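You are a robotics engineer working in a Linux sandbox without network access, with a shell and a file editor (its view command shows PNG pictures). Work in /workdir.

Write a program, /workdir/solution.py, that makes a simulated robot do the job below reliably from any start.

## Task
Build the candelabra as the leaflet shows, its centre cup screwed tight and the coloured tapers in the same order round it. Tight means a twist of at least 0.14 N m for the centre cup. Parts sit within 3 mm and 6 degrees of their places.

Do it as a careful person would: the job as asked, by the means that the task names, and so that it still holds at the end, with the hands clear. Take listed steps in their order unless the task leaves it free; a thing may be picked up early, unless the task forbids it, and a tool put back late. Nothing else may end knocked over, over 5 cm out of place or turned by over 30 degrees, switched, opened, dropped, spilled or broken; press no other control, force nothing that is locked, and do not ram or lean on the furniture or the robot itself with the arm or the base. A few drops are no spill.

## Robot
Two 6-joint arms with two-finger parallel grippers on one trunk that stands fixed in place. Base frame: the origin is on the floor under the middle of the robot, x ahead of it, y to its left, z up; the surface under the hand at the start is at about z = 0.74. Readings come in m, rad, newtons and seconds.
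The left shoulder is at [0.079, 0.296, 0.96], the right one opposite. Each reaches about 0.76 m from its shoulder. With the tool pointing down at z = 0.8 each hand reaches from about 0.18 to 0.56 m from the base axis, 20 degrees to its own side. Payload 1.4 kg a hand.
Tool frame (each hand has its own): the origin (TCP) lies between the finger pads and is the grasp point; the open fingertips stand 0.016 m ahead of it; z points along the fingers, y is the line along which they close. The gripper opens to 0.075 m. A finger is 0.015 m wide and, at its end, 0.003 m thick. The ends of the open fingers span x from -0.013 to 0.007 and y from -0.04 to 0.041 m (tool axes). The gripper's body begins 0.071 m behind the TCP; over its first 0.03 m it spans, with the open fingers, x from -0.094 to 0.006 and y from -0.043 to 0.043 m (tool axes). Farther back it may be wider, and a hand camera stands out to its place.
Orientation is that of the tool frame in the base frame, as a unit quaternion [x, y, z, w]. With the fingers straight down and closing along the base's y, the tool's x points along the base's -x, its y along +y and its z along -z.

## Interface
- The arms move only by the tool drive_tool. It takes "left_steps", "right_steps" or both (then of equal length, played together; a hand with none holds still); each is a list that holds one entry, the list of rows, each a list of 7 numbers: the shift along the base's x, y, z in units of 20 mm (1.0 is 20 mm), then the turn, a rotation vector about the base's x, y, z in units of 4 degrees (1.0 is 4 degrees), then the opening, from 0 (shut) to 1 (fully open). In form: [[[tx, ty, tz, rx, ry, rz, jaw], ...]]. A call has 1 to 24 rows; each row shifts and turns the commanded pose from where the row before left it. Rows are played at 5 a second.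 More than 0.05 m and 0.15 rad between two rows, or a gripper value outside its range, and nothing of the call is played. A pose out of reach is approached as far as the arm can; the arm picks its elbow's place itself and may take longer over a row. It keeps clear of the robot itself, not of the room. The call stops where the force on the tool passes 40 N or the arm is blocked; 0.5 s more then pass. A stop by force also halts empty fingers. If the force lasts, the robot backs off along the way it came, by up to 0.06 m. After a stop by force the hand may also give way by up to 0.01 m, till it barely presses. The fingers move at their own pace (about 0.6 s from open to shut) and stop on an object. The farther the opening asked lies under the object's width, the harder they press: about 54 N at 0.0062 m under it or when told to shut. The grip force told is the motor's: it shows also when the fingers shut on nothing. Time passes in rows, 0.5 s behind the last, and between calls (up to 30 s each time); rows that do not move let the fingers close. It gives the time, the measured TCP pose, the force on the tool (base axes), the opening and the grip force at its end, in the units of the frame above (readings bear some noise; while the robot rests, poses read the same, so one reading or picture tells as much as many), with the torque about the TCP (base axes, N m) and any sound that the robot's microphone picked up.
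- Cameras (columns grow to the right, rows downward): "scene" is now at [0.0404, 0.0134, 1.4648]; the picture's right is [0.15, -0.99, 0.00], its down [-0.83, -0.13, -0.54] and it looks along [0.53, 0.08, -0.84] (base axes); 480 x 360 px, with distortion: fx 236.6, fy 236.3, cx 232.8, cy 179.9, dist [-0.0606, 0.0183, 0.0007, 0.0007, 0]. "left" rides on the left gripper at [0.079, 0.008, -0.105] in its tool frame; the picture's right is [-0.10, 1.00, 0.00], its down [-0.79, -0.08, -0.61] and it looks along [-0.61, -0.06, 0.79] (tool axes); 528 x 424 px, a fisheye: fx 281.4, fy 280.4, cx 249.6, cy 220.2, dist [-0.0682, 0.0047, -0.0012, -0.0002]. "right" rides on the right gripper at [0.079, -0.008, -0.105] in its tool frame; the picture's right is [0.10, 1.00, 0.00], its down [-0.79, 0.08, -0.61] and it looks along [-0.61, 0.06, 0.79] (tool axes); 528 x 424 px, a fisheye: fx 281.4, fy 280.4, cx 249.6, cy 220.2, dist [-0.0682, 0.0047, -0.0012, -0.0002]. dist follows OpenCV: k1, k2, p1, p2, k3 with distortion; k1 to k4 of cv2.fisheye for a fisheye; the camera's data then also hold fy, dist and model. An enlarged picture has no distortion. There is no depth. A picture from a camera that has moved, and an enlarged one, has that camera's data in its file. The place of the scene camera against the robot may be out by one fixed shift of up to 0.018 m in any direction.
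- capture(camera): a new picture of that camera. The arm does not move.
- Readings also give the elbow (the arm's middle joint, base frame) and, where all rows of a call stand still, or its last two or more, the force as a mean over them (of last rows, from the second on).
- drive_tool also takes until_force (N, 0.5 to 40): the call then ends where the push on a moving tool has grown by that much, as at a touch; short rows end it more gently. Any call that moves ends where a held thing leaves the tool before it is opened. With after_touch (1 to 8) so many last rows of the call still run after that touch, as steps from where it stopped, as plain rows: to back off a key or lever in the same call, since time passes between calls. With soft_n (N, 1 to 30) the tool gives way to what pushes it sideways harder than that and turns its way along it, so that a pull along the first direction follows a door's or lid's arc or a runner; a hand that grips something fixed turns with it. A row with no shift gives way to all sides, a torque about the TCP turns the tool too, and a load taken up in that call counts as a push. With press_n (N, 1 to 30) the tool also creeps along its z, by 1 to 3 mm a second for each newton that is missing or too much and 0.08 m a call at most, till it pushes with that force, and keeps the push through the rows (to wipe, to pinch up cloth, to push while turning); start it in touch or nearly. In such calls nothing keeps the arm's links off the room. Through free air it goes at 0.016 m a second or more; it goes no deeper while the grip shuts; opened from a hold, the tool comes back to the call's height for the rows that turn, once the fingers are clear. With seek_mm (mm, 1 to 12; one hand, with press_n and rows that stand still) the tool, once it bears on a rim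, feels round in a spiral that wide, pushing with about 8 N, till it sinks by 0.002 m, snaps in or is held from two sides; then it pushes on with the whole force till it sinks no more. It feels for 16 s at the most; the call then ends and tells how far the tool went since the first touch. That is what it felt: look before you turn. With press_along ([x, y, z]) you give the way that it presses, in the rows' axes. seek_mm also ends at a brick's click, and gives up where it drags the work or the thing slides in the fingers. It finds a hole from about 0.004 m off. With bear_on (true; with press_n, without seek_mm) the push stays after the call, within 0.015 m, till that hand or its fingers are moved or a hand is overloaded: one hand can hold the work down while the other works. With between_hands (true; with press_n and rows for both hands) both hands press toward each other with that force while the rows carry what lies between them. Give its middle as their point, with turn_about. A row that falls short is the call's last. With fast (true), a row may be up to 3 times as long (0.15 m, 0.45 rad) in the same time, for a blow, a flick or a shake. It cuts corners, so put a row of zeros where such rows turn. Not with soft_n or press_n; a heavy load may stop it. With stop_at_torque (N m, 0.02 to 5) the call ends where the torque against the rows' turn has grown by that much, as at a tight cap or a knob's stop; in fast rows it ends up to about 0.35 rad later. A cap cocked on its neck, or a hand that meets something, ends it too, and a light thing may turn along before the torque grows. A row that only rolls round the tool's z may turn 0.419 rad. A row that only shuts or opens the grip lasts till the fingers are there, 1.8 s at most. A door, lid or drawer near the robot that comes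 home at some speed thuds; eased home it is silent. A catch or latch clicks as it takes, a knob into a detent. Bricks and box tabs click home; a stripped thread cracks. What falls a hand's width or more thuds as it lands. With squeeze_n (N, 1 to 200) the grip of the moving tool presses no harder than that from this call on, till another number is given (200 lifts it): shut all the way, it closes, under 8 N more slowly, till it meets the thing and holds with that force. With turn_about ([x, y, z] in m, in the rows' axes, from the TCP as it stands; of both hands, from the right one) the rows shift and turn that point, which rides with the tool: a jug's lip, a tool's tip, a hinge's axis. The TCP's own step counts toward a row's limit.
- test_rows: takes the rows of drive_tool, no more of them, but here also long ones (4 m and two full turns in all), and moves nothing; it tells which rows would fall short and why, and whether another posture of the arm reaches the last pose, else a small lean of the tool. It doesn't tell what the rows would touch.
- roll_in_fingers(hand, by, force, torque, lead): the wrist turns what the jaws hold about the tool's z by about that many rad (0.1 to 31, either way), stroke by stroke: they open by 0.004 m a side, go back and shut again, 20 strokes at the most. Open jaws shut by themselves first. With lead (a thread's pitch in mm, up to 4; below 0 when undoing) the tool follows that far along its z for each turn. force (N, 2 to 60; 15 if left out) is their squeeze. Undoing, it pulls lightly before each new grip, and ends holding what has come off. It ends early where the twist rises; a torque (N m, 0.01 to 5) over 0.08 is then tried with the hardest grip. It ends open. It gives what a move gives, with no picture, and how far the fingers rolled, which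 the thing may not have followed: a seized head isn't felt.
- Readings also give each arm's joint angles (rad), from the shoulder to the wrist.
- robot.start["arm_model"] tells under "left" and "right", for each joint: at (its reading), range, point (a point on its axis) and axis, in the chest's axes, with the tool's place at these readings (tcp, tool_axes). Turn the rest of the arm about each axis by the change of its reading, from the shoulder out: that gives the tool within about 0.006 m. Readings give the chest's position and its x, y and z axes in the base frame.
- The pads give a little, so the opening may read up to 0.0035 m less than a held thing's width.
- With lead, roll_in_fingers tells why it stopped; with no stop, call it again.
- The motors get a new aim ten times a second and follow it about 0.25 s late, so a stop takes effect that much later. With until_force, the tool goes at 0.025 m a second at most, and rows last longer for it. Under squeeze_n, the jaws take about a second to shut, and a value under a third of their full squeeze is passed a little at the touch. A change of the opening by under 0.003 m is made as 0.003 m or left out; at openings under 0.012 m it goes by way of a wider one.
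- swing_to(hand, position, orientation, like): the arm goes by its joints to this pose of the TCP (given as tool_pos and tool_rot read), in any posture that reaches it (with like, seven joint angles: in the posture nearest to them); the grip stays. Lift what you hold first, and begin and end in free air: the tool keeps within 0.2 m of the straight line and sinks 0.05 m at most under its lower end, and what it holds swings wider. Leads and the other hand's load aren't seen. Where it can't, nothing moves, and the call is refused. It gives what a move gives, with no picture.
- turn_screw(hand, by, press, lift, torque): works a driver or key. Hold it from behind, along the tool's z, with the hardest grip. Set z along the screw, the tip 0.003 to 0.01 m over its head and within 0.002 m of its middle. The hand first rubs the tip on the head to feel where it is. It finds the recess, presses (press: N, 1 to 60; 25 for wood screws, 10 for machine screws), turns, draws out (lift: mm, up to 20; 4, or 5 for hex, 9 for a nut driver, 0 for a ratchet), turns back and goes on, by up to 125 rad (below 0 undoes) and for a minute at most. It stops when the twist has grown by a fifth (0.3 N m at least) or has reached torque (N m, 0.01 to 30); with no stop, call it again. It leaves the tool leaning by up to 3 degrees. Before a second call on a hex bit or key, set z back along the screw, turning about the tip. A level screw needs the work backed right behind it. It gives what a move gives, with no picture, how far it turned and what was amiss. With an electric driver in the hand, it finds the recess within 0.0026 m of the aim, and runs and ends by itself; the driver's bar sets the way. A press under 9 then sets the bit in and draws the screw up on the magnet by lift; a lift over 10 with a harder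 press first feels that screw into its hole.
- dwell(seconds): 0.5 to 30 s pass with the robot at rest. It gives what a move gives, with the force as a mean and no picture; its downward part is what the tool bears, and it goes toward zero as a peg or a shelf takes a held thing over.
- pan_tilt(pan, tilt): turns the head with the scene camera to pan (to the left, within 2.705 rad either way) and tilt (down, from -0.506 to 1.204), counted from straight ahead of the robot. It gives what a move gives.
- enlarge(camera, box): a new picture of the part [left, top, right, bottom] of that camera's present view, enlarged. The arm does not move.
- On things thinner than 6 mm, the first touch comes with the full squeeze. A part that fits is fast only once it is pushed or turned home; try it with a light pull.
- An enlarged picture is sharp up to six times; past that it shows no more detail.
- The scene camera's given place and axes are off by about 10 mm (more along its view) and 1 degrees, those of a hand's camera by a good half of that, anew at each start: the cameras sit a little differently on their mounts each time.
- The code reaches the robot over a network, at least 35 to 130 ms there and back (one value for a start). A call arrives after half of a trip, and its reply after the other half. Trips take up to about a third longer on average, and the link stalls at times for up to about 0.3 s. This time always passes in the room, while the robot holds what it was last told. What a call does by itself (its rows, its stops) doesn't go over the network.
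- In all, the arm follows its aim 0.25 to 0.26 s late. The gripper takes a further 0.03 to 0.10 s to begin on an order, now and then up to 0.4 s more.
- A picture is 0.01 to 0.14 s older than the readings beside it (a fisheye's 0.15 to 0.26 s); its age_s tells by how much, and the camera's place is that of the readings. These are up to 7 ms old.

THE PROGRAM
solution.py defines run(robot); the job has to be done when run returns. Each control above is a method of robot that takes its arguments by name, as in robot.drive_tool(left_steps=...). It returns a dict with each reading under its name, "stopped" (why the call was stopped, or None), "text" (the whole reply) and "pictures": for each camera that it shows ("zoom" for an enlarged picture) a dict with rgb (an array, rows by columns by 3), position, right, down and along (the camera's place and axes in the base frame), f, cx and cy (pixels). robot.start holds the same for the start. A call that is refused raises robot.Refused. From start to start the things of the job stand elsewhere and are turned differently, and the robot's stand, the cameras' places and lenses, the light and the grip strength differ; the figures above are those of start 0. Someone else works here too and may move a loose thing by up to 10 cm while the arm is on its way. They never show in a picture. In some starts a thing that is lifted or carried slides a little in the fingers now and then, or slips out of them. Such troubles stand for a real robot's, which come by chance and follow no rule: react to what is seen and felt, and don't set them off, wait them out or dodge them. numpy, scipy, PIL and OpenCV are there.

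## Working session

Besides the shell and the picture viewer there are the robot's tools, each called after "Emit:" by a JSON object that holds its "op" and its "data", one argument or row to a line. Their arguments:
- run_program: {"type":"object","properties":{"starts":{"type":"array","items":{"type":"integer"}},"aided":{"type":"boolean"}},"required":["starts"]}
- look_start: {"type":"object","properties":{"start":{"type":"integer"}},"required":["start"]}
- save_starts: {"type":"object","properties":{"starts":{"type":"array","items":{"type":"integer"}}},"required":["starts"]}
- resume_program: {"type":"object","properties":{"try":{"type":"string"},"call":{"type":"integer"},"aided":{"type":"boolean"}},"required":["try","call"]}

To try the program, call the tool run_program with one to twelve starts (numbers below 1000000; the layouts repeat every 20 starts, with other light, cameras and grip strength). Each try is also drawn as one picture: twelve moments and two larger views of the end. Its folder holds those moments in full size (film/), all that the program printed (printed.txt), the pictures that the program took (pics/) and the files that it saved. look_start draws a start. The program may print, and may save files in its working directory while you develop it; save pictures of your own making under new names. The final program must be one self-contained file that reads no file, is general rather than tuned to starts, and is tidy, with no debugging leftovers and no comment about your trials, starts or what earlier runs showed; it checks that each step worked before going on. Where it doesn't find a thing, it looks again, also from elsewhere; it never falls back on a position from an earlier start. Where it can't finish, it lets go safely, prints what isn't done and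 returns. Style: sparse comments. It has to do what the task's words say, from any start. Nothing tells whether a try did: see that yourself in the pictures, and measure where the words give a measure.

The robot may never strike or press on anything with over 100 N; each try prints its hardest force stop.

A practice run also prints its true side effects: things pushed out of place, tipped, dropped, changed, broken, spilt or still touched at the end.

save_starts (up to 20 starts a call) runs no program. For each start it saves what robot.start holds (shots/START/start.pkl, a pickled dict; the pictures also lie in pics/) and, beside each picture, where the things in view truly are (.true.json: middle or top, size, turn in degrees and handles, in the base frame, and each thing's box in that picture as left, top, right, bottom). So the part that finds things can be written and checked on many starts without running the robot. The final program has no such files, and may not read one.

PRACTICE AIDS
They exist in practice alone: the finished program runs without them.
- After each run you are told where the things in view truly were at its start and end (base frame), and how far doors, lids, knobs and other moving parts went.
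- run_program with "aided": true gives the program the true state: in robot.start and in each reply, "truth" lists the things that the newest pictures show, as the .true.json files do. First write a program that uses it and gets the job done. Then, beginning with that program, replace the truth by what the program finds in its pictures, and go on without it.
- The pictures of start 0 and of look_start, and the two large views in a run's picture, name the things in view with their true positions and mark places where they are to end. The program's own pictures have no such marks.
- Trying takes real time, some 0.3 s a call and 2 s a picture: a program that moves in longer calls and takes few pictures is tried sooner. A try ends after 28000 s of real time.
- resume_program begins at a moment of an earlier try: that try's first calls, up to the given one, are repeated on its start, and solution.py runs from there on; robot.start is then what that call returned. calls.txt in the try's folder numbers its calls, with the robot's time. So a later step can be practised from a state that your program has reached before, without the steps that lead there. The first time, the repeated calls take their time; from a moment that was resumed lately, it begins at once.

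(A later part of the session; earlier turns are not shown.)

```bash
cd /workdir && cat src/70_survey.py src/40_parts.py
```

```text
# ---------------------------------------------------------------- finding things with the scene camera

FLAT = spread(np.array([2, 2, 0.3]), np.array([0.2, 0.2, 1.5]))
STANDING = spread(np.array([2, 2, 1]), np.array([1.5, 1.5, 2]))
LYING = spread(3, 5)


def blobs(mask, least):
    """The pixels of each patch of a mask, largest first."""
    count, labels, stats, _ = cv2.connectedComponentsWithStats(mask.astype(np.uint8))
    order = [i for i in 1 + np.argsort(-stats[1:, 4]) if stats[i, 4] >= least]
    return [np.argwhere(labels == i)[:, ::-1] for i in order]


def opened(mask, size):
    return cv2.morphologyEx(mask.astype(np.uint8), cv2.MORPH_OPEN, np.ones((size, size), np.uint8)) > 0


def closed(mask, size):
    return cv2.morphologyEx(mask.astype(np.uint8), cv2.MORPH_CLOSE, np.ones((size, size), np.uint8)) > 0


def grown(mask, size):
    return cv2.dilate(mask.astype(np.uint8), np.ones((size, size), np.uint8)) > 0


def filled(mask, pixels):
    """A mask of the convex hull of some pixels."""
    return cv2.fillConvexPoly(np.zeros(mask.shape[:2], np.uint8), cv2.convexHull(pixels.astype(np.int32)), 1) > 0


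def silhouette(picture, body, step=1):
    """The top left pixel of a box round a body, and where in the box the body shows."""
    corners = np.clip(picture.project(body.point(body.shape.hull)), -60, (picture.width + 60, picture.height + 60))
    low, high = np.floor(corners.min(0) / step).astype(int), np.ceil(corners.max(0) / step).astype(int)
    grid = np.dstack(np.meshgrid(np.arange(low[0], high[0] + 1), np.arange(low[1], high[1] + 1))) * step
    depth = body.shape.depth(apply(inv(body.T), picture.T[:3, 3]), picture.rays(grid.reshape(-1, 2)) @ body.T[:3, :3])
    return low, np.isfinite(depth).reshape(grid.shape[:2])


def covered(picture, bodies):
    mask = np.zeros((picture.height, picture.width), bool)
    for body in bodies:
        low, shown = silhouette(picture, body)
        pixels = np.argwhere(shown)[:, ::-1] + low
        mask[tuple(pixels[picture.holds(pixels)].T[::-1])] = True
    return mask


def attitudes(shape, rolls=range(0, 360, 30)):
    """Ways in which a loose part may stand or lie; an arm rests on both its ends."""
    if shape is ARM:
        turns = [[rot(pitch * DEG * EY) @ rot(roll * DEG * EX) for pitch in range(-24, 13)] for roll in rolls]
        return [max(row, key=lambda R: ((shape.hull - shape.middle) @ R[2]).min()) for row in turns]
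    return [np.eye(3)] + [rot((98 if shape is CENTRE_CUP else 90) * DEG * EY)] * (shape is not DISH)


def resting_turns(shape):
    return [rot(a * DEG * UP) @ R for R in attitudes(shape) for a in range(0, 360, 360 if R[2, 2] == 1 else 15)]


def read_order(picture):
    """The colours in the leaflet's view from above, clockwise, or None."""
    rgb = picture.smooth()
    light = rgb.sum(-1)
    paper = opened(light > 0.7 * np.percentile(light, 90), 3)
    drawn = np.ones(light.shape, np.uint8)
    for patch in blobs(paper, 350):
        drawn[tuple(patch.T[::-1])] = 0
    depth = cv2.GaussianBlur(cv2.distanceTransform(drawn, cv2.DIST_L2, 5), (0, 0), 1.5)
    discs = peaks_of(depth, 400, 15)[:, ::-1]
    discs = discs[picture.holds(discs, 8) & (depth[tuple(discs.T[::-1])] > 5)]
    radii = depth[tuple(discs.T[::-1])]
    names = [name for name in WAX if name != "white"]
    for middle, radius in zip(discs, radii):
        away = np.linalg.norm(discs - middle, axis=1) / (radius + 1e-6)
        cups = discs[(abs(away - 1.55) < 0.35) & (abs(radii - 0.35 * radius) < 0.12 * radius)]
        if len(cups) != 5 or norm(cups.mean(0) - middle) > 0.3 * radius:
            continue
        cups = sorted(cups, key=lambda cup: bearing(cup - middle))
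        colours = np.array([cv2.getRectSubPix(rgb, (int(0.22 * radius) + 1,) * 2, cup.astype(float)).mean((0, 1)) for cup in cups])
        hues, wanted = (unit(c - c.mean(1, keepdims=True)) for c in (colours, np.array([WAX[name] for name in names])))
        likeness = hues @ wanted.T
        best = linear_sum_assignment(-likeness)[1]
        if likeness[range(5), best].min() > 0.6:
            return [names[i] for i in best]
    return None


class Survey:
    """Finds things in one picture of the whole work place."""

    def __init__(self, room, picture):
        self.room, self.picture, self.rgb = room, picture, picture.smooth()
        self.bare = greenish(self.rgb) & (self.rgb[..., 1] > 1.1 * self.rgb[..., 0])
        patches = blobs(opened(self.bare, 15), 20000)
        if not patches:
            raise Failed("the table is not in sight")
        self.outline = cv2.convexHull(np.vstack(patches).astype(np.int32))[:, 0]
        self.table = filled(self.rgb, self.outline)
        self.found, self.taken = [], np.zeros_like(self.table)

    def add(self, body):
        self.found.append(body)
        self.taken |= covered(self.picture, [body])

    def mask(self, shape):
        """Where the picture has a shape's colour."""
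        tint = shape.tint(self.rgb)
        if shape.tint is brass_tint:
            off_boards = ~grown(covered(self.picture, self.room.boards), 5)
            return (tint > np.where(off_boards, 0.25, 0.62)) & self.table
        if shape is DISH:
            return (tint > 0.4) & (self.rgb.sum(-1) < 450) & ~(greenish(self.rgb) & (tint < 0.9)) & self.table
        if shape is TAPERS["white"]:
            return (tint > 0.9) & (self.rgb.min(-1) > 115) & self.table
        return (tint > 0.6) & self.table

    def leaflet(self):
        """Finds the leaflet by its lower edge, and leaves it out of all later searches."""
        red, green, least = self.rgb[..., 0], self.rgb[..., 1], self.rgb.min(-1)
        pale = red / (green + 1) + 0.25 * least / np.median(least[self.table]) > 1.2
        paper = pale & (least > 115) & (brass_tint(self.rgb) < 0.05)
        cards = blobs(closed(opened(paper & self.table, 5), 9), 2500)
        if not cards:
            raise Failed("the leaflet is not in sight")
        sheet = min(cards, key=lambda card: card[:, 1].min() // 20)
        corners = cv2.approxPolyDP(cv2.convexHull(sheet.astype(np.int32)), 3, True)[:, 0]
        sides = [(a, b) for a, b in zip(corners, np.roll(corners, -1, 0)) if b[0] < a[0]]
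        right, left = self.picture.on_level(np.array(max(sides, key=lambda side: side[0][0] - side[1][0])), TABLE)
        size = (0, -5, 0), (130, norm(left - right) / MM + 5, 330)
        card = Body("leaflet", Shape().box(*size).slab(*size).done(),
                    pose(rot((bearing(left - right) - 90 * DEG) * UP), right))
        self.table &= ~(grown(filled(self.rgb, sheet), 3) & (brass_tint(self.rgb) < 0.7))
        self.table[:int(self.picture.project(card.point([0, 0.15, 0.035]))[1]) - 25] = False
        return card

    def clutter(self):
        """Other things on the table, as boxes to keep clear of."""
        other = self.table & ~greenish(self.rgb) & ~grown(self.taken | covered(self.picture, self.room.boards), 21)
        boxes = []
        for patch in blobs(closed(opened(other, 7), 25), 2500):
            points = self.picture.on_level(patch[::5], TABLE + 10 * MM)[:, :2]
            centre, (a, b), angle = cv2.minAreaRect((points / MM).astype(np.float32))
            size = (-a / 2, -b / 2, 0), (a / 2, b / 2, 40)
            boxes.append(Body("clutter", Shape().box(*size).slab(*size).done(),
                              pose(rot(angle * DEG * UP), np.r_[np.array(centre) * MM, TABLE])))
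        return boxes

    def board(self, shape, patch):
        """The best fit of a board to a patch of pixels."""
        centre, size, angle = cv2.minAreaRect(self.picture.on_level(patch[::7], BOARD)[:, :2].astype(np.float32))
        eye, tried = self.picture.T[:3, 3], []
        scale = np.clip(2.07 * math.sqrt(shape.half.prod() / np.prod(size)), 0.94, 1.06)
        for quarter, nearer in itertools.product(range(4), (1, scale)):
            T = pose(rot((angle + 90 * quarter) * DEG * UP), eye + nearer * ((*centre, TABLE) - eye))
            tried.append(Body("board", shape, T, FLAT))
            fit = Fit([self.picture], tried[-1:], [Tie(tried[-1], spread(20, np.array([1, 1, 4])))])
            fit.seek(self.picture, tried[-1:], 24, 1).refine((3, 1.5), 200)
        return max(tried, key=lambda board: board.match)

    def boards(self):
        """Finds both boards, and by them the height and lean of the camera."""
        brass = brass_tint(self.rgb)
        wood = opened((wood_tint(self.rgb) > 0.15) & (brass > 0.03) & (brass < 0.62) & self.table, 5)
        patches = [patch[wood[tuple(patch.T[::-1])]] for patch in blobs(opened(self.table & ~self.bare, 31), 9000)]
        patches = sorted((patch for patch in patches if len(patch) > 4000), key=len)[-2:]
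        if len(patches) < 2:
            raise Failed("the boards are not in sight")
        pairs = [[self.board(shape, patch) for shape, patch in zip((RACK, TRAY), order)] for order in (patches, patches[::-1])]
        boards = max(pairs, key=lambda pair: pair[0].match + pair[1].match)
        head, level = self.room.head, spread(np.array([30, 30, 0.1]), np.array([0.02, 0.02, 4]))
        ties = [Tie(b, level, T=levelled(b.T, TABLE)) for b in boards]
        Fit([self.picture], boards, ties + [Tie(head, spread(np.array([6, 6, 14]), 1))]).refine((3, 3, 2, 1.2, 1))
        if min(b.match for b in boards) < 0.35:
            raise Failed("the boards are not in sight")
        for board in boards:
            board.seat = levelled(board.T, TABLE)
        self.room.boards = boards
        self.room.edge = self.picture.on_level(self.outline, TABLE)[:, :2].astype(np.float32)

    def share(self, body, mask):
        """How much of a body's free outline has its colour."""
        shown = covered(self.picture, [body]) & ~self.taken
        return (shown & mask).sum() / (shown.sum() + 30)

    def fit(self, body, doubt):
        return Fit([self.picture], [body], [Tie(body, doubt)], self.found + self.room.boards)

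    def racked_arms(self):
        rack, mask = self.room.boards[0], self.mask(ARM)
        for k in range(-2, 3):
            seat = pose(rot(90 * DEG * UP) @ rot(3 * DEG * EY), (52 * MM * k, -20.6 * MM, 29.9 * MM))
            arm = Body("arm", ARM, rack.T @ seat, spread(1, 2), rack, seat)
            self.fit(arm, spread(np.array([1, 1, 0.5]), 1.5)).refine((3, 2, 1))
            if arm.match > 0.45 and self.share(arm, mask) > 0.6:
                self.add(arm)

    def stood_tapers(self):
        tray = self.room.boards[1]
        for x, y in itertools.product((54.3, 114.3), (-68, 0, 68)):
            seat = pose(None, np.array([x, y, 8]) * MM)
            tapers = [Body(name, TAPERS[name], tray.T @ seat, spread(1, 2), tray, seat) for name in WAX if not self.named(name)]
            shares = [self.share(taper, self.mask(taper.shape)) for taper in tapers]
            if tapers and max(shares) > 0.35:
                taper = tapers[int(np.argmax(shares))]
                self.fit(taper, spread(np.array([0.7, 0.7, 0.3]), 1.5)).refine((3, 2, 1))
                if taper.match > 0.35:
                    self.add(taper)

    def named(self, name):
        return [body for body in self.found if body.name == name]

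    def lay(self, body):
        """Slides a body along the line of sight till it rests on the ground."""
        if body.shape is DISH:
            body.T = turned_about(body.T, body.middle(), self.room.lean_at(body.p) @ body.T[:3, :3].T)
        ray = unit(body.middle() - self.picture.T[:3, 3])
        points = body.point(body.shape.hull)
        body.T = shifted(body.T, ray * (points[:, 2] - self.room.ground(points, -3 * MM)).min() / -ray[2])
        higher = np.array([shifted(body.T, -by * MM * ray) for by in range(0, 40, 4)])
        gaps = self.room.gaps(higher, [body.shape.hull], self.room.boards + self.named("foot"), 0.0)[0]
        body.T = higher[np.argmax(gaps > -4 * MM)]

    def guesses(self, name, shape, turns, patch, worth):
        """Bodies whose outlines cover most of the colour near a patch, and their twins with the same outline."""
        centre = self.picture.on_level(patch.mean(0), BOARD + 10 * MM)
        low, high = patch.min(0) // 2, patch.max(0) // 2
        guesses = []
        for R in turns:
            body = Body(name, shape, pose(R, centre - R @ shape.middle))
            self.lay(body)
            corner, shown = silhouette(self.picture, body, 2)
            size = np.array(shown.shape[::-1])
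            start, end = np.minimum(low, high - size) - 6, np.maximum(high, low + size) + 6
            window = worth[start[1] + 400:end[1] + 400, start[0] + 400:end[0] + 400]
            _, score, _, at = cv2.minMaxLoc(cv2.matchTemplate(window, shown.astype(np.float32), cv2.TM_CCORR))
            pixel = self.picture.project(body.middle()) + 2 * (start + at - corner)
            body.T = shifted(body.T, self.picture.on_level(pixel, body.middle()[2]) - body.middle())
            guesses.append((score, body))
        guesses.sort(key=lambda guess: -guess[0])
        best = [body for score, body in guesses[:5] if score > 0.75 * guesses[0][0] and score > 40]
        ray = unit(centre - self.picture.T[:3, 3])
        twins = [(np.eye(3) - 2 * np.outer(ray, ray)) @ b.T[:3, :3] @ np.diag([1, -1, 1]) @ b.T[:3, :3].T for b in best]
        return best + [Body(name, shape, turned_about(b.T, b.middle(), R)) for b, R in zip(best, twins) if shape is not DISH]

    def hunt(self, wanted):
        """Finds loose parts of one colour; wanted maps each name to its shape and number."""
        mask, passed = self.mask(next(iter(wanted.values()))[0]), np.zeros_like(self.table)
        while True:
            missing = [(name, shape) for name, (shape, count) in wanted.items() if len(self.named(name)) < count]
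            left = mask & ~grown(self.taken, 5) & ~passed
            patches = blobs(closed(opened(left, 3), 7), 220)
            if not missing or not patches:
                return
            worth = np.pad(np.where(self.taken, 0, np.where(left, 1, -0.6))[::2, ::2].astype(np.float32), 400)
            results = [(0.0, None)]
            for name, shape in missing:
                for body in self.guesses(name, shape, resting_turns(shape), patches[0], worth):
                    for widths in ((4, 2.5, 1.5, 1), (4, 2.5, 1.5, 1), (1.5, 1)):
                        self.lay(body)
                        doubt = FLAT * 2 if shape is DISH else spread(1, 3) * widths[0]
                        fit = self.fit(body, doubt).refine(widths, 220 if widths[0] > 2 else 2000)
                    share = self.share(body, mask)
                    if body.match > 0.4 and share > 0.55:
                        results.append(((body.match - 0.35) * fit.sought[body] * share, body))
            body = max(results, key=lambda result: result[0])[1]
            if body:
                body.doubt = STANDING if tilt_of(body.T) < 2 * DEG else LYING
                self.add(body)
            else:
                passed[tuple(patches[0].T[::-1])] = True

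    def candelabra(self, foot, members):
        """Finds the foot with what was built on it, and keeps the members that are still there."""
        glare = (self.rgb[..., 0] > 150) & ~self.bare
        mask = closed(((brass_tint(self.rgb) > 0.3) | glare) & self.table & ~covered(self.picture, self.room.boards), 11)
        hubs = [self.picture.on_level(patch.mean(0), TABLE + 0.07) - 0.07 * UP for patch in blobs(opened(mask, 15), 900)[:4]]
        yaws = range(0, 360, 18) if members else range(0, 72, 24)
        starts = [foot.T] * bool(members) + [pose(rot(yaw * DEG * UP) @ foot.T[:3, :3], hub) for yaw in yaws for hub in hubs]
        seats = [inv(body.on.T) @ body.T for body in members]
        results, before = [], foot.T
        for start in starts:
            foot.T = levelled(start, TABLE)
            for body, seat in zip(members, seats):
                body.T = body.on.T @ seat
            ties = [Tie(foot, FLAT * (8, 8, 1, 1, 1, 8))] + [Tie(body, spread(0.2, 0.4), body.on) for body in members]
            fit = Fit([self.picture], [foot] + members, ties, self.room.boards)
            fit.seek(self.picture, fit.shown, 24, 1).refine((3, 1.5, 1), 200)
            results.append((fit.match, fit.poses()))
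            if members and fit.match > 0.58:
                break
        match, poses = max(results, key=lambda result: result[0], default=(0, None))
        if match < 0.45:
            self.room.move(foot, before)
            raise Failed("the foot is not in sight")
        fit.restore(poses)
        foot.seat, foot.doubt = levelled(foot.T, TABLE), FLAT
        self.add(foot)
        for body in members:
            hidden = covered(self.picture, [b for b in [foot] + members if b.shape.tint is not body.shape.tint])
            shown = covered(self.picture, [body]) & ~hidden
            if body.on in self.found and (self.mask(body.shape) & shown).sum() > 0.25 * (shown.sum() - 150):
                self.add(body)
# ---------------------------------------------------------------- the parts (sizes in mm)

WAX = {"white": (210, 215, 195), "blue": (50, 70, 143), "pink": (203, 121, 141),
       "orange": (208, 98, 24), "yellow": (211, 156, 16), "teal": (39, 127, 120)}
HUB_TOP, SOCKET_OUT, SOCKET_HALF, STUD_TOP = 87.6, 20.0, 5.0, 108.1
TENON, BLOCK_TOP, ARM_LENGTH = 20.0, 9.7, 88.5
ARM_CUP_TOP, CENTRE_CUP_TOP, CUP_WALL, CUP_DEPTH = 45.1, 60.0, 19.4, 18.0
CUP_SEAT, THREAD, PITCH = 100.6, 5.0, 1.25
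DISH_HEIGHT, DISH_RADIUS, TAPER_RADIUS = 12.2, 27.6, 10.25


def with_cup(shape, lower, top, x=0.0):
    """Adds a flanged candle cup on top of the lower profile."""
    flange, count = top - CUP_WALL, len(lower)
    profile = [(17.9, flange - 3.7), (18.4, flange - 3.3), (18.4, flange), (13.8, flange), (13.7, top - 0.8),
               (12.9, top), (11.3, top), (10.8, top - 0.5), (10.8, top - CUP_DEPTH), (0, top - CUP_DEPTH)]
    shape.turned(lower + profile, x * MM, plain=[count + i for i in (3, 6, 7, 8)])
    shape.circle(10.8 * MM, (top - 0.4) * MM, HOLE, x * MM)
    return shape.rod((x, 0, flange), (x, 0, top), 14).rod((x, 0, flange - 6), (x, 0, flange), 18.4)


def arm_shape():
    shape = Shape(brass_tint)
    levels = ((4.65, 0), (4.65, 2.5 - TENON), (3.65, -TENON))
    shape.block(np.array([(a * w, b * w, z) for a in (-1, 1) for b in (-1, 1) for w, z in levels]) * MM)
    shape.box((-4.3, -4.68, 0), (16, 4.68, BLOCK_TOP))
    bends = [(14, 5.45), (22, 4.3), (30, 3.3), (39, 0.9), (49, -2.4), (59, -5.3), (68, -5.8), (76, -3.4),
             (82.7, 1.2), (86.7, 8), (89, 18)]
    tube = np.array([(x, 0, z) for x, z in bends])
    shape.bent(tube * MM, 3.53 * MM)
    for a, b in ((0, 2), (2, 6), (6, 8), (8, 10)):
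        shape.rod(tube[a], tube[b], 4.3)
    shape.slab((-4.7, -4.7, 0), (16, 4.7, BLOCK_TOP)).slab((-4.7, -4.7, -TENON), (4.7, 4.7, 0))
    return with_cup(shape, [(0, 17), (5, 17)], ARM_CUP_TOP, ARM_LENGTH).done()


def centre_cup_shape():
    shape = Shape(brass_tint).rod((0, 0, 0), (0, 0, 11), 26).rod((0, 0, 11), (0, 0, 35), 8.5)
    return with_cup(shape.circle(26 * MM, 8.25 * MM, CREASE), [(0, 0), (26, 0), (26, 8.2), (8.3, 14), (8.3, 32)], CENTRE_CUP_TOP).done()


def foot_shape():
    shape = Shape(brass_tint)
    shape.turned([(26, 24.4), (25, 24.9), (10, 34.4), (10, 40), (14, 50), (14, 63.7), (32.1, 63.7),
                  (32.1, HUB_TOP), (9, HUB_TOP), (9, 98.1), (3.4, 98.1), (3.4, STUD_TOP - 0.7), (2.7, STUD_TOP),
                  (0, STUD_TOP)], creases=(7, 9), plain=(1, 2, 3, 4, 5, 8, 10))
    square = np.array([(1, 1, 0), (-1, 1, 0), (-1, -1, 0), (1, -1, 0)]) * SOCKET_HALF * MM
    for k in range(5):
        shape.path(apply(socket_pose(k), square), HOLE, True)
    shape.circle(72 * MM, 24.5 * MM, FAINT)
    for low, high, radius in ((0, 25, 75), (25, 64, 20), (64, HUB_TOP, 32.3), (HUB_TOP, 98, 9), (98, STUD_TOP, 3.5)):
        shape.rod((0, 0, low), (0, 0, high), radius)
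    return shape.done()


def socket_pose(k):
    return pose(rot(k * 72 * DEG * UP)) @ pose(None, np.array([SOCKET_OUT, 0, HUB_TOP]) * MM)


def dish_shape():
    """Its wall mirrors what is near, so only the hole and the rim give edges."""
    shape = Shape(black_tint)
    shape.turned([(14.4, 0), (26.3, 0), (DISH_RADIUS, DISH_HEIGHT), (25, DISH_HEIGHT), (24.3, 1.4), (14.4, 1.4), (14.4, 0)],
                 plain=(1, 2, 3, 4, 6))
    shape.circle(DISH_RADIUS * MM, DISH_HEIGHT * MM, CREASE).circle(25 * MM, DISH_HEIGHT * MM, HOLE)
    return shape.rod((0, 0, 0), (0, 0, DISH_HEIGHT), DISH_RADIUS).done()


def taper_shape(colour):
    shape = Shape(wax_tint(colour), matt=True)
    shape.turned([(0, 0), (9.3, 0), (TAPER_RADIUS, 1.5), (10.2, 68), (9.05, 99.5), (3.2, 107.6), (0, 107.6)])
    return shape.rod((0, 0, 0), (0, 0, 104), TAPER_RADIUS).rod((0, 0, 104), (0, 0, 118), 3).done()


def board_shape(half, low, high):
    """A board with a block on it that holds parts."""
    shape = Shape(wood_tint, 3 * MM).box((-half[0], -half[1], 0), (*half, 8)).box(low, high, CREASE)
    shape.half = np.array(half) * MM
    return shape.slab(low, high).done()


# Sections of a finger: z, the two x, the inner face, the outer face at each x.
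FINGER = np.array([(16, 4.6, -5.6, 0.2, 2.9, 0.8), (4, 6.8, -14.5, -0.2, 3.3, 3.4), (-10, 6.2, -26.5, 0.2, 6.8, 5.5),
                   (-25, 6.6, -37.9, 0.7, 10.8, 11), (-42, 6.4, -51.1, 1.2, 19, 19.5),
                   (-58, 7, -88, 3.4, 22.5, 24), (-71, 5.5, -92.3, 3.4, 23.4, 23)])


def finger_sections(width, side):
    return np.array([[(x, side * (width / 2 + y), z) for x, y in ((x0, inner), (x0, out0), (x1, out1), (x1, inner))]
                     for z, x0, x1, inner, out0, out1 in FINGER]) * MM


@functools.lru_cache(None)
def gripper_shape(width):
    shape = Shape(black_tint, 2 * MM)
    for side in (-1, 1):
        sections = finger_sections(width, side)
        shape.path(sections[0], OUTLINE, True)
        for a, b in zip(sections, sections[1:]):
            shape.block(np.vstack([a, b]), None)
            for k in range(4):
                shape.path([a[k], b[k]], OUTLINE)
    shape.box((-94, -43, -101), (6, 43, -63), None)
    shape.turned([(0, -101), (32, -101), (32, -290), (0, -290)], -44 * MM, plain=range(4))
    return shape.slab((-94, -62, -101), (6, 62, 16)).slab((-130, -45, -290), (92, 45, -90)).done()


@functools.lru_cache(None)
def gripper_skin(width):
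    """Groups of points that stand for the gripper when it keeps clear of things."""
    groups = []
    for side in (-1, 1):
        sections = finger_sections(width, side)
        pieces = [np.vstack(pair) for pair in zip(sections, sections[1:])]
        groups += [np.vstack([sections[0], skin(pieces[:3], 7 * MM)]), skin(pieces[3:], 15 * MM)]
    boxes = [((-94, -45, -101), (6, 45, -71)), ((-125, -40, -290), (-10, 40, -200)), ((-80, -34, -200), (-10, 34, -101)),
             ((-12, -16, -125), (66, 16, -105)), ((62, -25, -125), (97, 25, -88))]
    corners = [np.array(list(itertools.product(*zip(low, high)))) * MM for low, high in boxes]
    return groups + [skin([c], size * MM) for c, size in zip(corners, (18, 35, 25, 18, 16))]


ARM, CENTRE_CUP, FOOT, DISH = arm_shape(), centre_cup_shape(), foot_shape(), dish_shape()
TAPERS = {name: taper_shape(colour) for name, colour in WAX.items()}
SHAPES = {"arm": ARM, "centre cup": CENTRE_CUP, "dish": DISH, **TAPERS}
RACK = board_shape((132.4, 108.2), (-124.5, -35.5, 8), (124.5, -5.7, 29.7))
TRAY = board_shape((142.5, 123.8), (34.4, -94.4, 8), (134.2, 94.4, 23.3))
```

```bash
cd /workdir && cat src/50_hand.py
```

```text
# ---------------------------------------------------------------- arms

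class Chain:
    """The six moving joints of an arm; all methods take one posture or a stack of them."""

    REST = np.array([0, 0, 90, 90, 90, 0]) * DEG

    def __init__(self, model, chest):
        self.moving = [i for i, (low, high) in enumerate(model["range"]) if high > low]
        self.low, self.high = np.array(model["range"])[self.moving].T
        self.zero = np.array(model["at"])[self.moving]
        self.points = apply(chest, np.array(model["point"])[self.moving])
        self.axes = unit(np.array(model["axis"])[self.moving]) @ chest[:3, :3].T
        self.tool = chest @ pose(Rotation.from_matrix(np.array(model["tool_axes"]).T).as_matrix(), model["tcp"])
        self.tool, self.points, self.axes = self.links(self.REST)
        self.zero = self.REST
        self.base = self.points[0] * (1, 1, 0)
        self.wrist = np.r_[self.points[5, :2], self.points[4, 2]]

    def links(self, q):
        """The tool's pose, and a point and the axis of each joint."""
        angles = (np.asarray(q) - self.zero)[..., None, None]
        T, points, axes = np.broadcast_to(np.eye(4), angles.shape[:-3] + (4, 4)), [], []
        for i, (point, axis) in enumerate(zip(self.points, self.axes)):
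            points.append(T[..., :3, :3] @ point + T[..., :3, 3])
            axes.append(T[..., :3, :3] @ axis)
            twist = np.zeros((4, 4))
            twist[:3] = np.c_[skew(axis), np.cross(point, axis)]
            angle = angles[..., i, :, :]
            T = T @ (np.eye(4) + np.sin(angle) * twist + (1 - np.cos(angle)) * (twist @ twist))
        return T @ self.tool, np.stack(points, -2), np.stack(axes, -2)

    def place(self, q):
        return self.links(q)[0]

    def jacobian(self, q):
        T, points, axes = self.links(q)
        return np.c_[np.cross(axes, T[:3, 3] - points), axes].T

    def solve(self, T):
        """The joint angles for a pose, and how much room they leave (negative: out of reach)."""
        T = T @ inv(self.tool)
        wrist = T[..., :3, :3] @ self.wrist + T[..., :3, 3] - self.base
        swing = np.arctan2(wrist[..., 1], wrist[..., 0])
        cos, sin = np.cos(swing)[..., None], np.sin(swing)[..., None]
        out, across = cos * T[..., 0, :3] + sin * T[..., 1, :3], cos * T[..., 1, :3] - sin * T[..., 0, :3]
        pitch = np.arctan2(out[..., 2], T[..., 2, 2])
        lean, roll = -np.arcsin(np.clip(across[..., 2], -1, 1)), np.arctan2(across[..., 0], across[..., 1])
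        shoulder, elbow, knuckle, centre = (np.vstack([self.points[1:4], self.wrist]) - self.base) @ (1, 0, 1j)
        span = np.hypot(wrist[..., 0], wrist[..., 1]) + 1j * wrist[..., 2] - shoulder
        span = span - (centre - knuckle) * np.exp(-1j * pitch)
        upper, fore = elbow - shoulder, knuckle - elbow
        cosine = (abs(span) ** 2 - abs(upper) ** 2 - abs(fore) ** 2) / (2 * abs(upper) * abs(fore))
        bend = np.arccos(np.clip(cosine, -1, 1))
        second = np.angle(fore / upper) + bend
        first = -np.angle(span / (upper + fore * np.exp(-1j * second)))
        q = self.REST + np.stack([swing * self.axes[0, 2], first, second, wrap(pitch - first - second),
                                  lean * self.axes[4, 0], roll * self.axes[5, 2]], -1)
        room = np.minimum(q - self.low, self.high - q).min(-1)
        return q, np.minimum(np.minimum(room, (0.93 - cosine) * 1.5), 1.25 - abs(lean))

    def loads(self, q):
        """The torque that the arm's own weight puts on each joint."""
        T, points, axes = self.links(q)
        masses = [(1.3, 1, (points[..., 1, :] + points[..., 2, :]) / 2),
                  (1.0, 2, (points[..., 2, :] + points[..., 3, :]) / 2), (0.4, 3, points[..., 4, :]),
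                  (0.9, 5, T[..., :3, :3] @ (-0.035, 0, -0.12) + T[..., :3, 3])]
        torque = 0
        for mass, last, centre in masses:
            moment = np.cross(centre[..., None, :] - points, -9.81 * mass * UP)
            torque = torque + (moment * axes).sum(-1) * (np.arange(6) <= last)
        return torque


class Link:
    """The calls to the robot, and its newest readings."""

    def __init__(self, robot):
        self.robot, self.readings = robot, dict(robot.start)
        self.gains = {camera: colour_gain(data["rgb"]) for camera, data in robot.start["pictures"].items()}

    def call(self, name, **arguments):
        try:
            reply = getattr(self.robot, name)(**arguments)
        except self.robot.Refused as refusal:
            raise Failed(f"{name} was refused: {refusal}") from None
        self.readings.update(reply)
        return reply

    def enlarge(self, camera, box):
        data = self.call("enlarge", camera=camera, box=[int(round(v)) for v in box])["pictures"]["zoom"]
        return {**data, "rgb": np.clip(data["rgb"] * self.gains[camera], 0, 255).astype(np.uint8)}

    def close_up(self, camera, view, points, margin, least, most):
        """An enlarged picture's data that shows the points, or at least the first; view is the whole picture."""
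        pixels = view.project(points)
        whole = np.array([view.width, view.height], float)
        low, high = np.clip(pixels.min(0) - margin, 0, whole), np.clip(pixels.max(0) + margin, 0, whole)
        size = whole * np.clip(((high - low) / whole).max(), least, most)
        corner = np.clip((low + high - size) / 2, pixels[0] - 0.8 * size, pixels[0] - 0.2 * size)
        corner = np.clip(corner, 0, whole - size)
        return self.enlarge(camera, np.r_[corner, corner + size])


class Hand:
    """One arm and its gripper. Poses are where the hand truly is, as far as pictures have told."""

    # The error's terms: joint offsets, give per unit of load, a shift of the base, a passing remainder.
    USUAL = np.zeros(21)
    DOUBT = np.r_[np.full(6, 0.02), 0, 0.004, 0.006, 0.03, 0.03, 0.03, np.full(3, 8 * MM), spread(2, 0.5)]
    PLAY = np.array([3.3, 10, 8, 6, 6.5, 6]) * 1e-3
    JOINT_SETS = np.array(list(itertools.product((0, 1), repeat=6)))

    def __init__(self, link, side):
        self.link, self.side = link, side
        start = link.readings
        chest = pose(Rotation.from_matrix(np.array(start["chest axes"]).T).as_matrix(), start["chest position"])
        self.chain = Chain(start["arm_model"][side], chest)
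        self.error, self.doubt = self.USUAL.copy(), np.diag(self.DOUBT ** 2)
        self.play, self.lag = self.PLAY.copy(), np.zeros(6)
        self.body, self.held, self.jaw = Body(side, None, np.eye(4)), None, 1.0
        self.q = self.joints()
        self.update()
        data = start["pictures"][side]
        self.view = Picture(data, self.body, inv(self.chain.place(self.q)) @ Picture.stated_pose(data))

    def reading(self, name):
        return self.link.readings[f"{self.side}_{name}"]

    @property
    def T(self):
        return self.body.T

    @property
    def width(self):
        return self.reading("gripper_width")

    def joints(self):
        """The joint readings, made finer by those of the tool's pose."""
        q = np.array(self.reading("joint angles"))[self.chain.moving]
        read = pose(Rotation.from_quat(self.reading("tool_rot")).as_matrix(), self.reading("tool_pos"))
        weight = np.repeat([5e3, 1e3], 3)
        A = np.vstack([self.chain.jacobian(q) * weight[:, None], 1.6e3 * np.eye(6)])
        return q + np.linalg.lstsq(A, np.r_[between(self.chain.place(q), read) * weight, np.zeros(6)], rcond=None)[0]

    def bent_by(self, q):
        return self.error[:6] + self.error[6:12] * self.chain.loads(q)

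    def place(self, q):
        T = self.chain.place(q + self.bent_by(q))
        T[..., :3, :3] = rot(self.error[18:]) @ T[..., :3, :3]
        T[..., :3, 3] += self.error[12:15] + self.error[15:18]
        return T

    def solve(self, T):
        T = np.array(T)
        T[..., :3, :3] = rot(-self.error[18:]) @ T[..., :3, :3]
        T[..., :3, 3] -= self.error[12:15] + self.error[15:18]
        true, _ = self.chain.solve(T)
        q = true - self.bent_by(true - self.bent_by(true))
        return q, np.minimum(self.chain.solve(T)[1], self.chain.solve(self.chain.place(q))[1])

    def slopes(self):
        J = self.chain.jacobian(self.q + self.bent_by(self.q))
        return np.c_[J, J * self.chain.loads(self.q), np.eye(6, 3), np.eye(6)]

    def tie(self):
        H = np.kron(np.eye(2), self.T[:3, :3].T) @ self.slopes()
        return Tie(self.body, H @ self.doubt @ H.T + np.diag(spread(0.3, 0.1) ** 2))

    def learn(self, covariance):
        """Takes up the pose that a fit has given the hand's body."""
        seen, H = self.T.copy(), self.slopes()
        expected = H @ self.doubt @ H.T
        gain = self.doubt @ H.T @ np.linalg.inv(expected)
        for _ in range(3):
            self.error += gain @ between(self.place(self.q), seen)
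        self.doubt += gain @ (covariance - expected) @ gain.T
        if self.held:
            self.held.seat = inv(seen) @ self.held.T
        self.update()

    def update(self):
        q = self.joints()
        kept = np.r_[np.ones(15), np.full(6, math.exp(-0.01 - norm(q - self.q) / 0.8))]
        self.q, self.error = q, self.error * kept
        self.doubt = self.doubt * np.outer(kept, kept) + np.diag((1 - kept ** 2) * self.DOUBT ** 2)
        self.body.T, self.body.shape = self.place(q), gripper_shape(round(self.width / MM * 2) / 2)
        if self.held:
            self.held.T = self.T @ self.held.seat

    def picture(self, points, margin):
        data = self.link.close_up(self.side, self.view, points, margin, 0.4, 0.6)
        return Picture(data, self.body, self.view.mount)

    def calibrate(self):
        """Finds how the camera sits on the hand, by a picture of the open fingers."""
        picture = self.picture(self.body.point(np.vstack([finger_sections(75, s)[:4, 0] for s in (-1, 1)])), 45)
        camera = picture.carrier = Body("camera", None, self.T.copy())
        fit = Fit([picture], [self.body], [Tie(camera, spread(5, 0.45))])
        results = []
        for camera.T in [backed(self.T, by * MM) for by in (-8, 0, 8)]:
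            fit.seek(picture, [self.body], 60).refine((4, 3, 2, 1.2, 1))
            results.append((fit.match, picture.T))
        match, T = max(results, key=lambda result: result[0])
        if match > 0.62:
            self.view.mount = inv(self.T) @ T
        return match > 0.62

    def send(self, aims, still=0, **options):
        """Commands the motors through a list of postures, one row each."""
        start, before = self.q + self.lag, self.q
        poses = self.chain.place(np.vstack([start] + list(aims) + [aims[-1]] * still))
        scale = np.repeat([20 * MM, 4 * DEG], 3)
        rows = [[float(v) for v in between(a, b) / scale] + [self.jaw] for a, b in zip(poses, poses[1:])]
        for i in range(0, len(rows), 24):
            reply = self.link.call("drive_tool", **{f"{self.side}_steps": [rows[i:i + 24]]}, **options)
            self.update()
            self.lag = aims[min(i + 24, len(aims)) - 1] - self.q
            if reply["stopped"] or "out of reach" in reply["text"] and abs(self.lag).max() > 0.05:
                self.lag = np.zeros(6)
                if not reply["stopped"]:
                    self.ease_off()
                raise Stopped(f"the {self.side} arm was stopped: {reply['stopped'] or 'out of reach'}")
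        return self.q - before

    def ease_off(self):
        """Takes back a command that has run far ahead of the arm."""
        position = np.array(self.reading("tool_pos")) + 6 * MM * UP
        self.link.call("swing_to", hand=self.side, position=position.tolist(), orientation=list(self.reading("tool_rot")),
                       like=list(self.reading("joint angles")))
        self.update()

    def follow(self, path, step=0.035, free=True, still=0, **options):
        """Moves through the postures, commanding each joint ahead by what its friction takes."""
        path = np.vstack([self.q, path])
        fine = np.vstack([np.linspace(a, b, 12, endpoint=False) for a, b in zip(path, path[1:])] + [path[-1]])
        poses = self.chain.place(fine)
        moves = np.array([between(a, b) for a, b in zip(poses, poses[1:])]).reshape(-1, 2, 3)
        rows = np.r_[0, np.cumsum((np.linalg.norm(moves, axis=2) / (step, min(4 * step, 0.115))).max(1))]
        at = np.linspace(0, rows[-1], max(1, math.ceil(rows[-1])) + 1)
        postures = np.array([np.interp(at, rows, joint) for joint in fine.T]).T
        lag, anchor, aims = self.lag, self.q, []
        for q in postures[1:]:
            moving = abs(q - anchor) > 1e-3
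            lag, anchor = np.where(moving, np.sign(q - anchor) * self.play, lag), np.where(moving, q, anchor)
            aims.append(q + lag)
        turning = lag * self.lag < -0.8 * self.play ** 2
        moved = self.send(aims, still, **options)
        if free:
            beyond = np.clip(np.sign(lag) * self.lag - self.play, -8e-3, 8e-3) * turning * (norm(moved) < 0.1)
            self.play = np.clip(self.play + 0.12 * beyond, 0.4 * self.PLAY, 2 * self.PLAY)
            slid = (np.sign(lag) * moved > 8e-4) | (abs(postures - self.q).max(0) > 0.03)
            self.lag = np.where(slid, np.sign(lag) * self.play, np.clip(self.lag, 5e-4 - self.play, self.play - 5e-4))

    def through(self, poses, step=0.015, free=True, **options):
        q, room = self.solve(poses)
        if room.min() < -0.04:
            raise Failed(f"the {self.side} hand can't reach there")
        self.follow(np.clip(q, self.chain.low + 0.015, self.chain.high - 0.015), step, free, 1, **options)

    def line(self, goal, step=0.015, free=True):
        """Moves the hand straight to a pose."""
        way = between(self.T, goal)
        count = int(max(norm(way[:3]) / 0.015, norm(way[3:]) / 0.1)) + 1
        self.through([nudged(self.T, way * share) for share in np.linspace(0, 1, count + 1)[1:]], step, free)

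    def misfit(self, goal, point):
        return np.r_[apply(goal, point) - self.body.point(point), between(self.T, goal)[3:]]

    def nudge(self, goal, point, slack, free=True):
        """A short move toward a pose, by the joints that promise to land best: one that turns back lands worse."""
        J = self.chain.jacobian(self.q + self.bent_by(self.q))
        J[:3] -= skew(self.T[:3, :3] @ point) @ J[3:]
        A, wanted = J / slack[:, None] * self.JOINT_SETS[:, None], self.misfit(goal, point) / slack
        worth = np.linalg.norm(A, axis=1)
        normal = A.transpose(0, 2, 1) @ A + np.eye(6) * (0.002 * worth[:, None] ** 2 + 1)
        steps = np.linalg.solve(normal, (wanted @ A)[..., None])[..., 0]
        scatter = np.where(np.sign(steps) * self.lag > 0.6 * self.play, 8e-4, 0.35 * self.play) + 0.04 * abs(steps)
        cost = (((A @ steps[..., None])[..., 0] - wanted) ** 2 + (scatter * worth) ** 2).sum(1)
        step = steps[1 + cost[1:].argmin()]
        self.follow([self.q + np.where(abs(step) > 4e-4, np.sign(step) * np.maximum(abs(step), 1.1e-3), 0)], 0.005, free, 1)

    def settle(self, goal, point, slack, tries=6):
        """Moves to a pose, and corrects till a point that rides on the hand is in place within the slack."""
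        if norm(self.misfit(goal, point)[:3]) > 7 * MM:
            self.line(goal, 0.01)
        for done in range(tries):
            misfit = self.misfit(goal, point)
            if np.linalg.norm((misfit / slack).reshape(2, 3), axis=1).max() < 1:
                break
            if done and norm(misfit[:3]) > 9 * MM:
                raise Failed(f"something is in the way of the {self.side} hand")
            self.nudge(goal, point, slack)

    def relax(self):
        """Takes back whatever the motors are commanded beyond where they are."""
        self.send([self.q + np.clip(self.lag, -0.3 * self.play, 0.3 * self.play)])

    def open_to(self, width, squeeze=None):
        self.jaw = float(np.clip(width / 0.075, 0, 1))
        options = {"squeeze_n": squeeze} if squeeze else {}
        self.send([self.q + self.lag], **options)
        if width:
            self.lag = np.clip(self.lag, -self.play, self.play)
```

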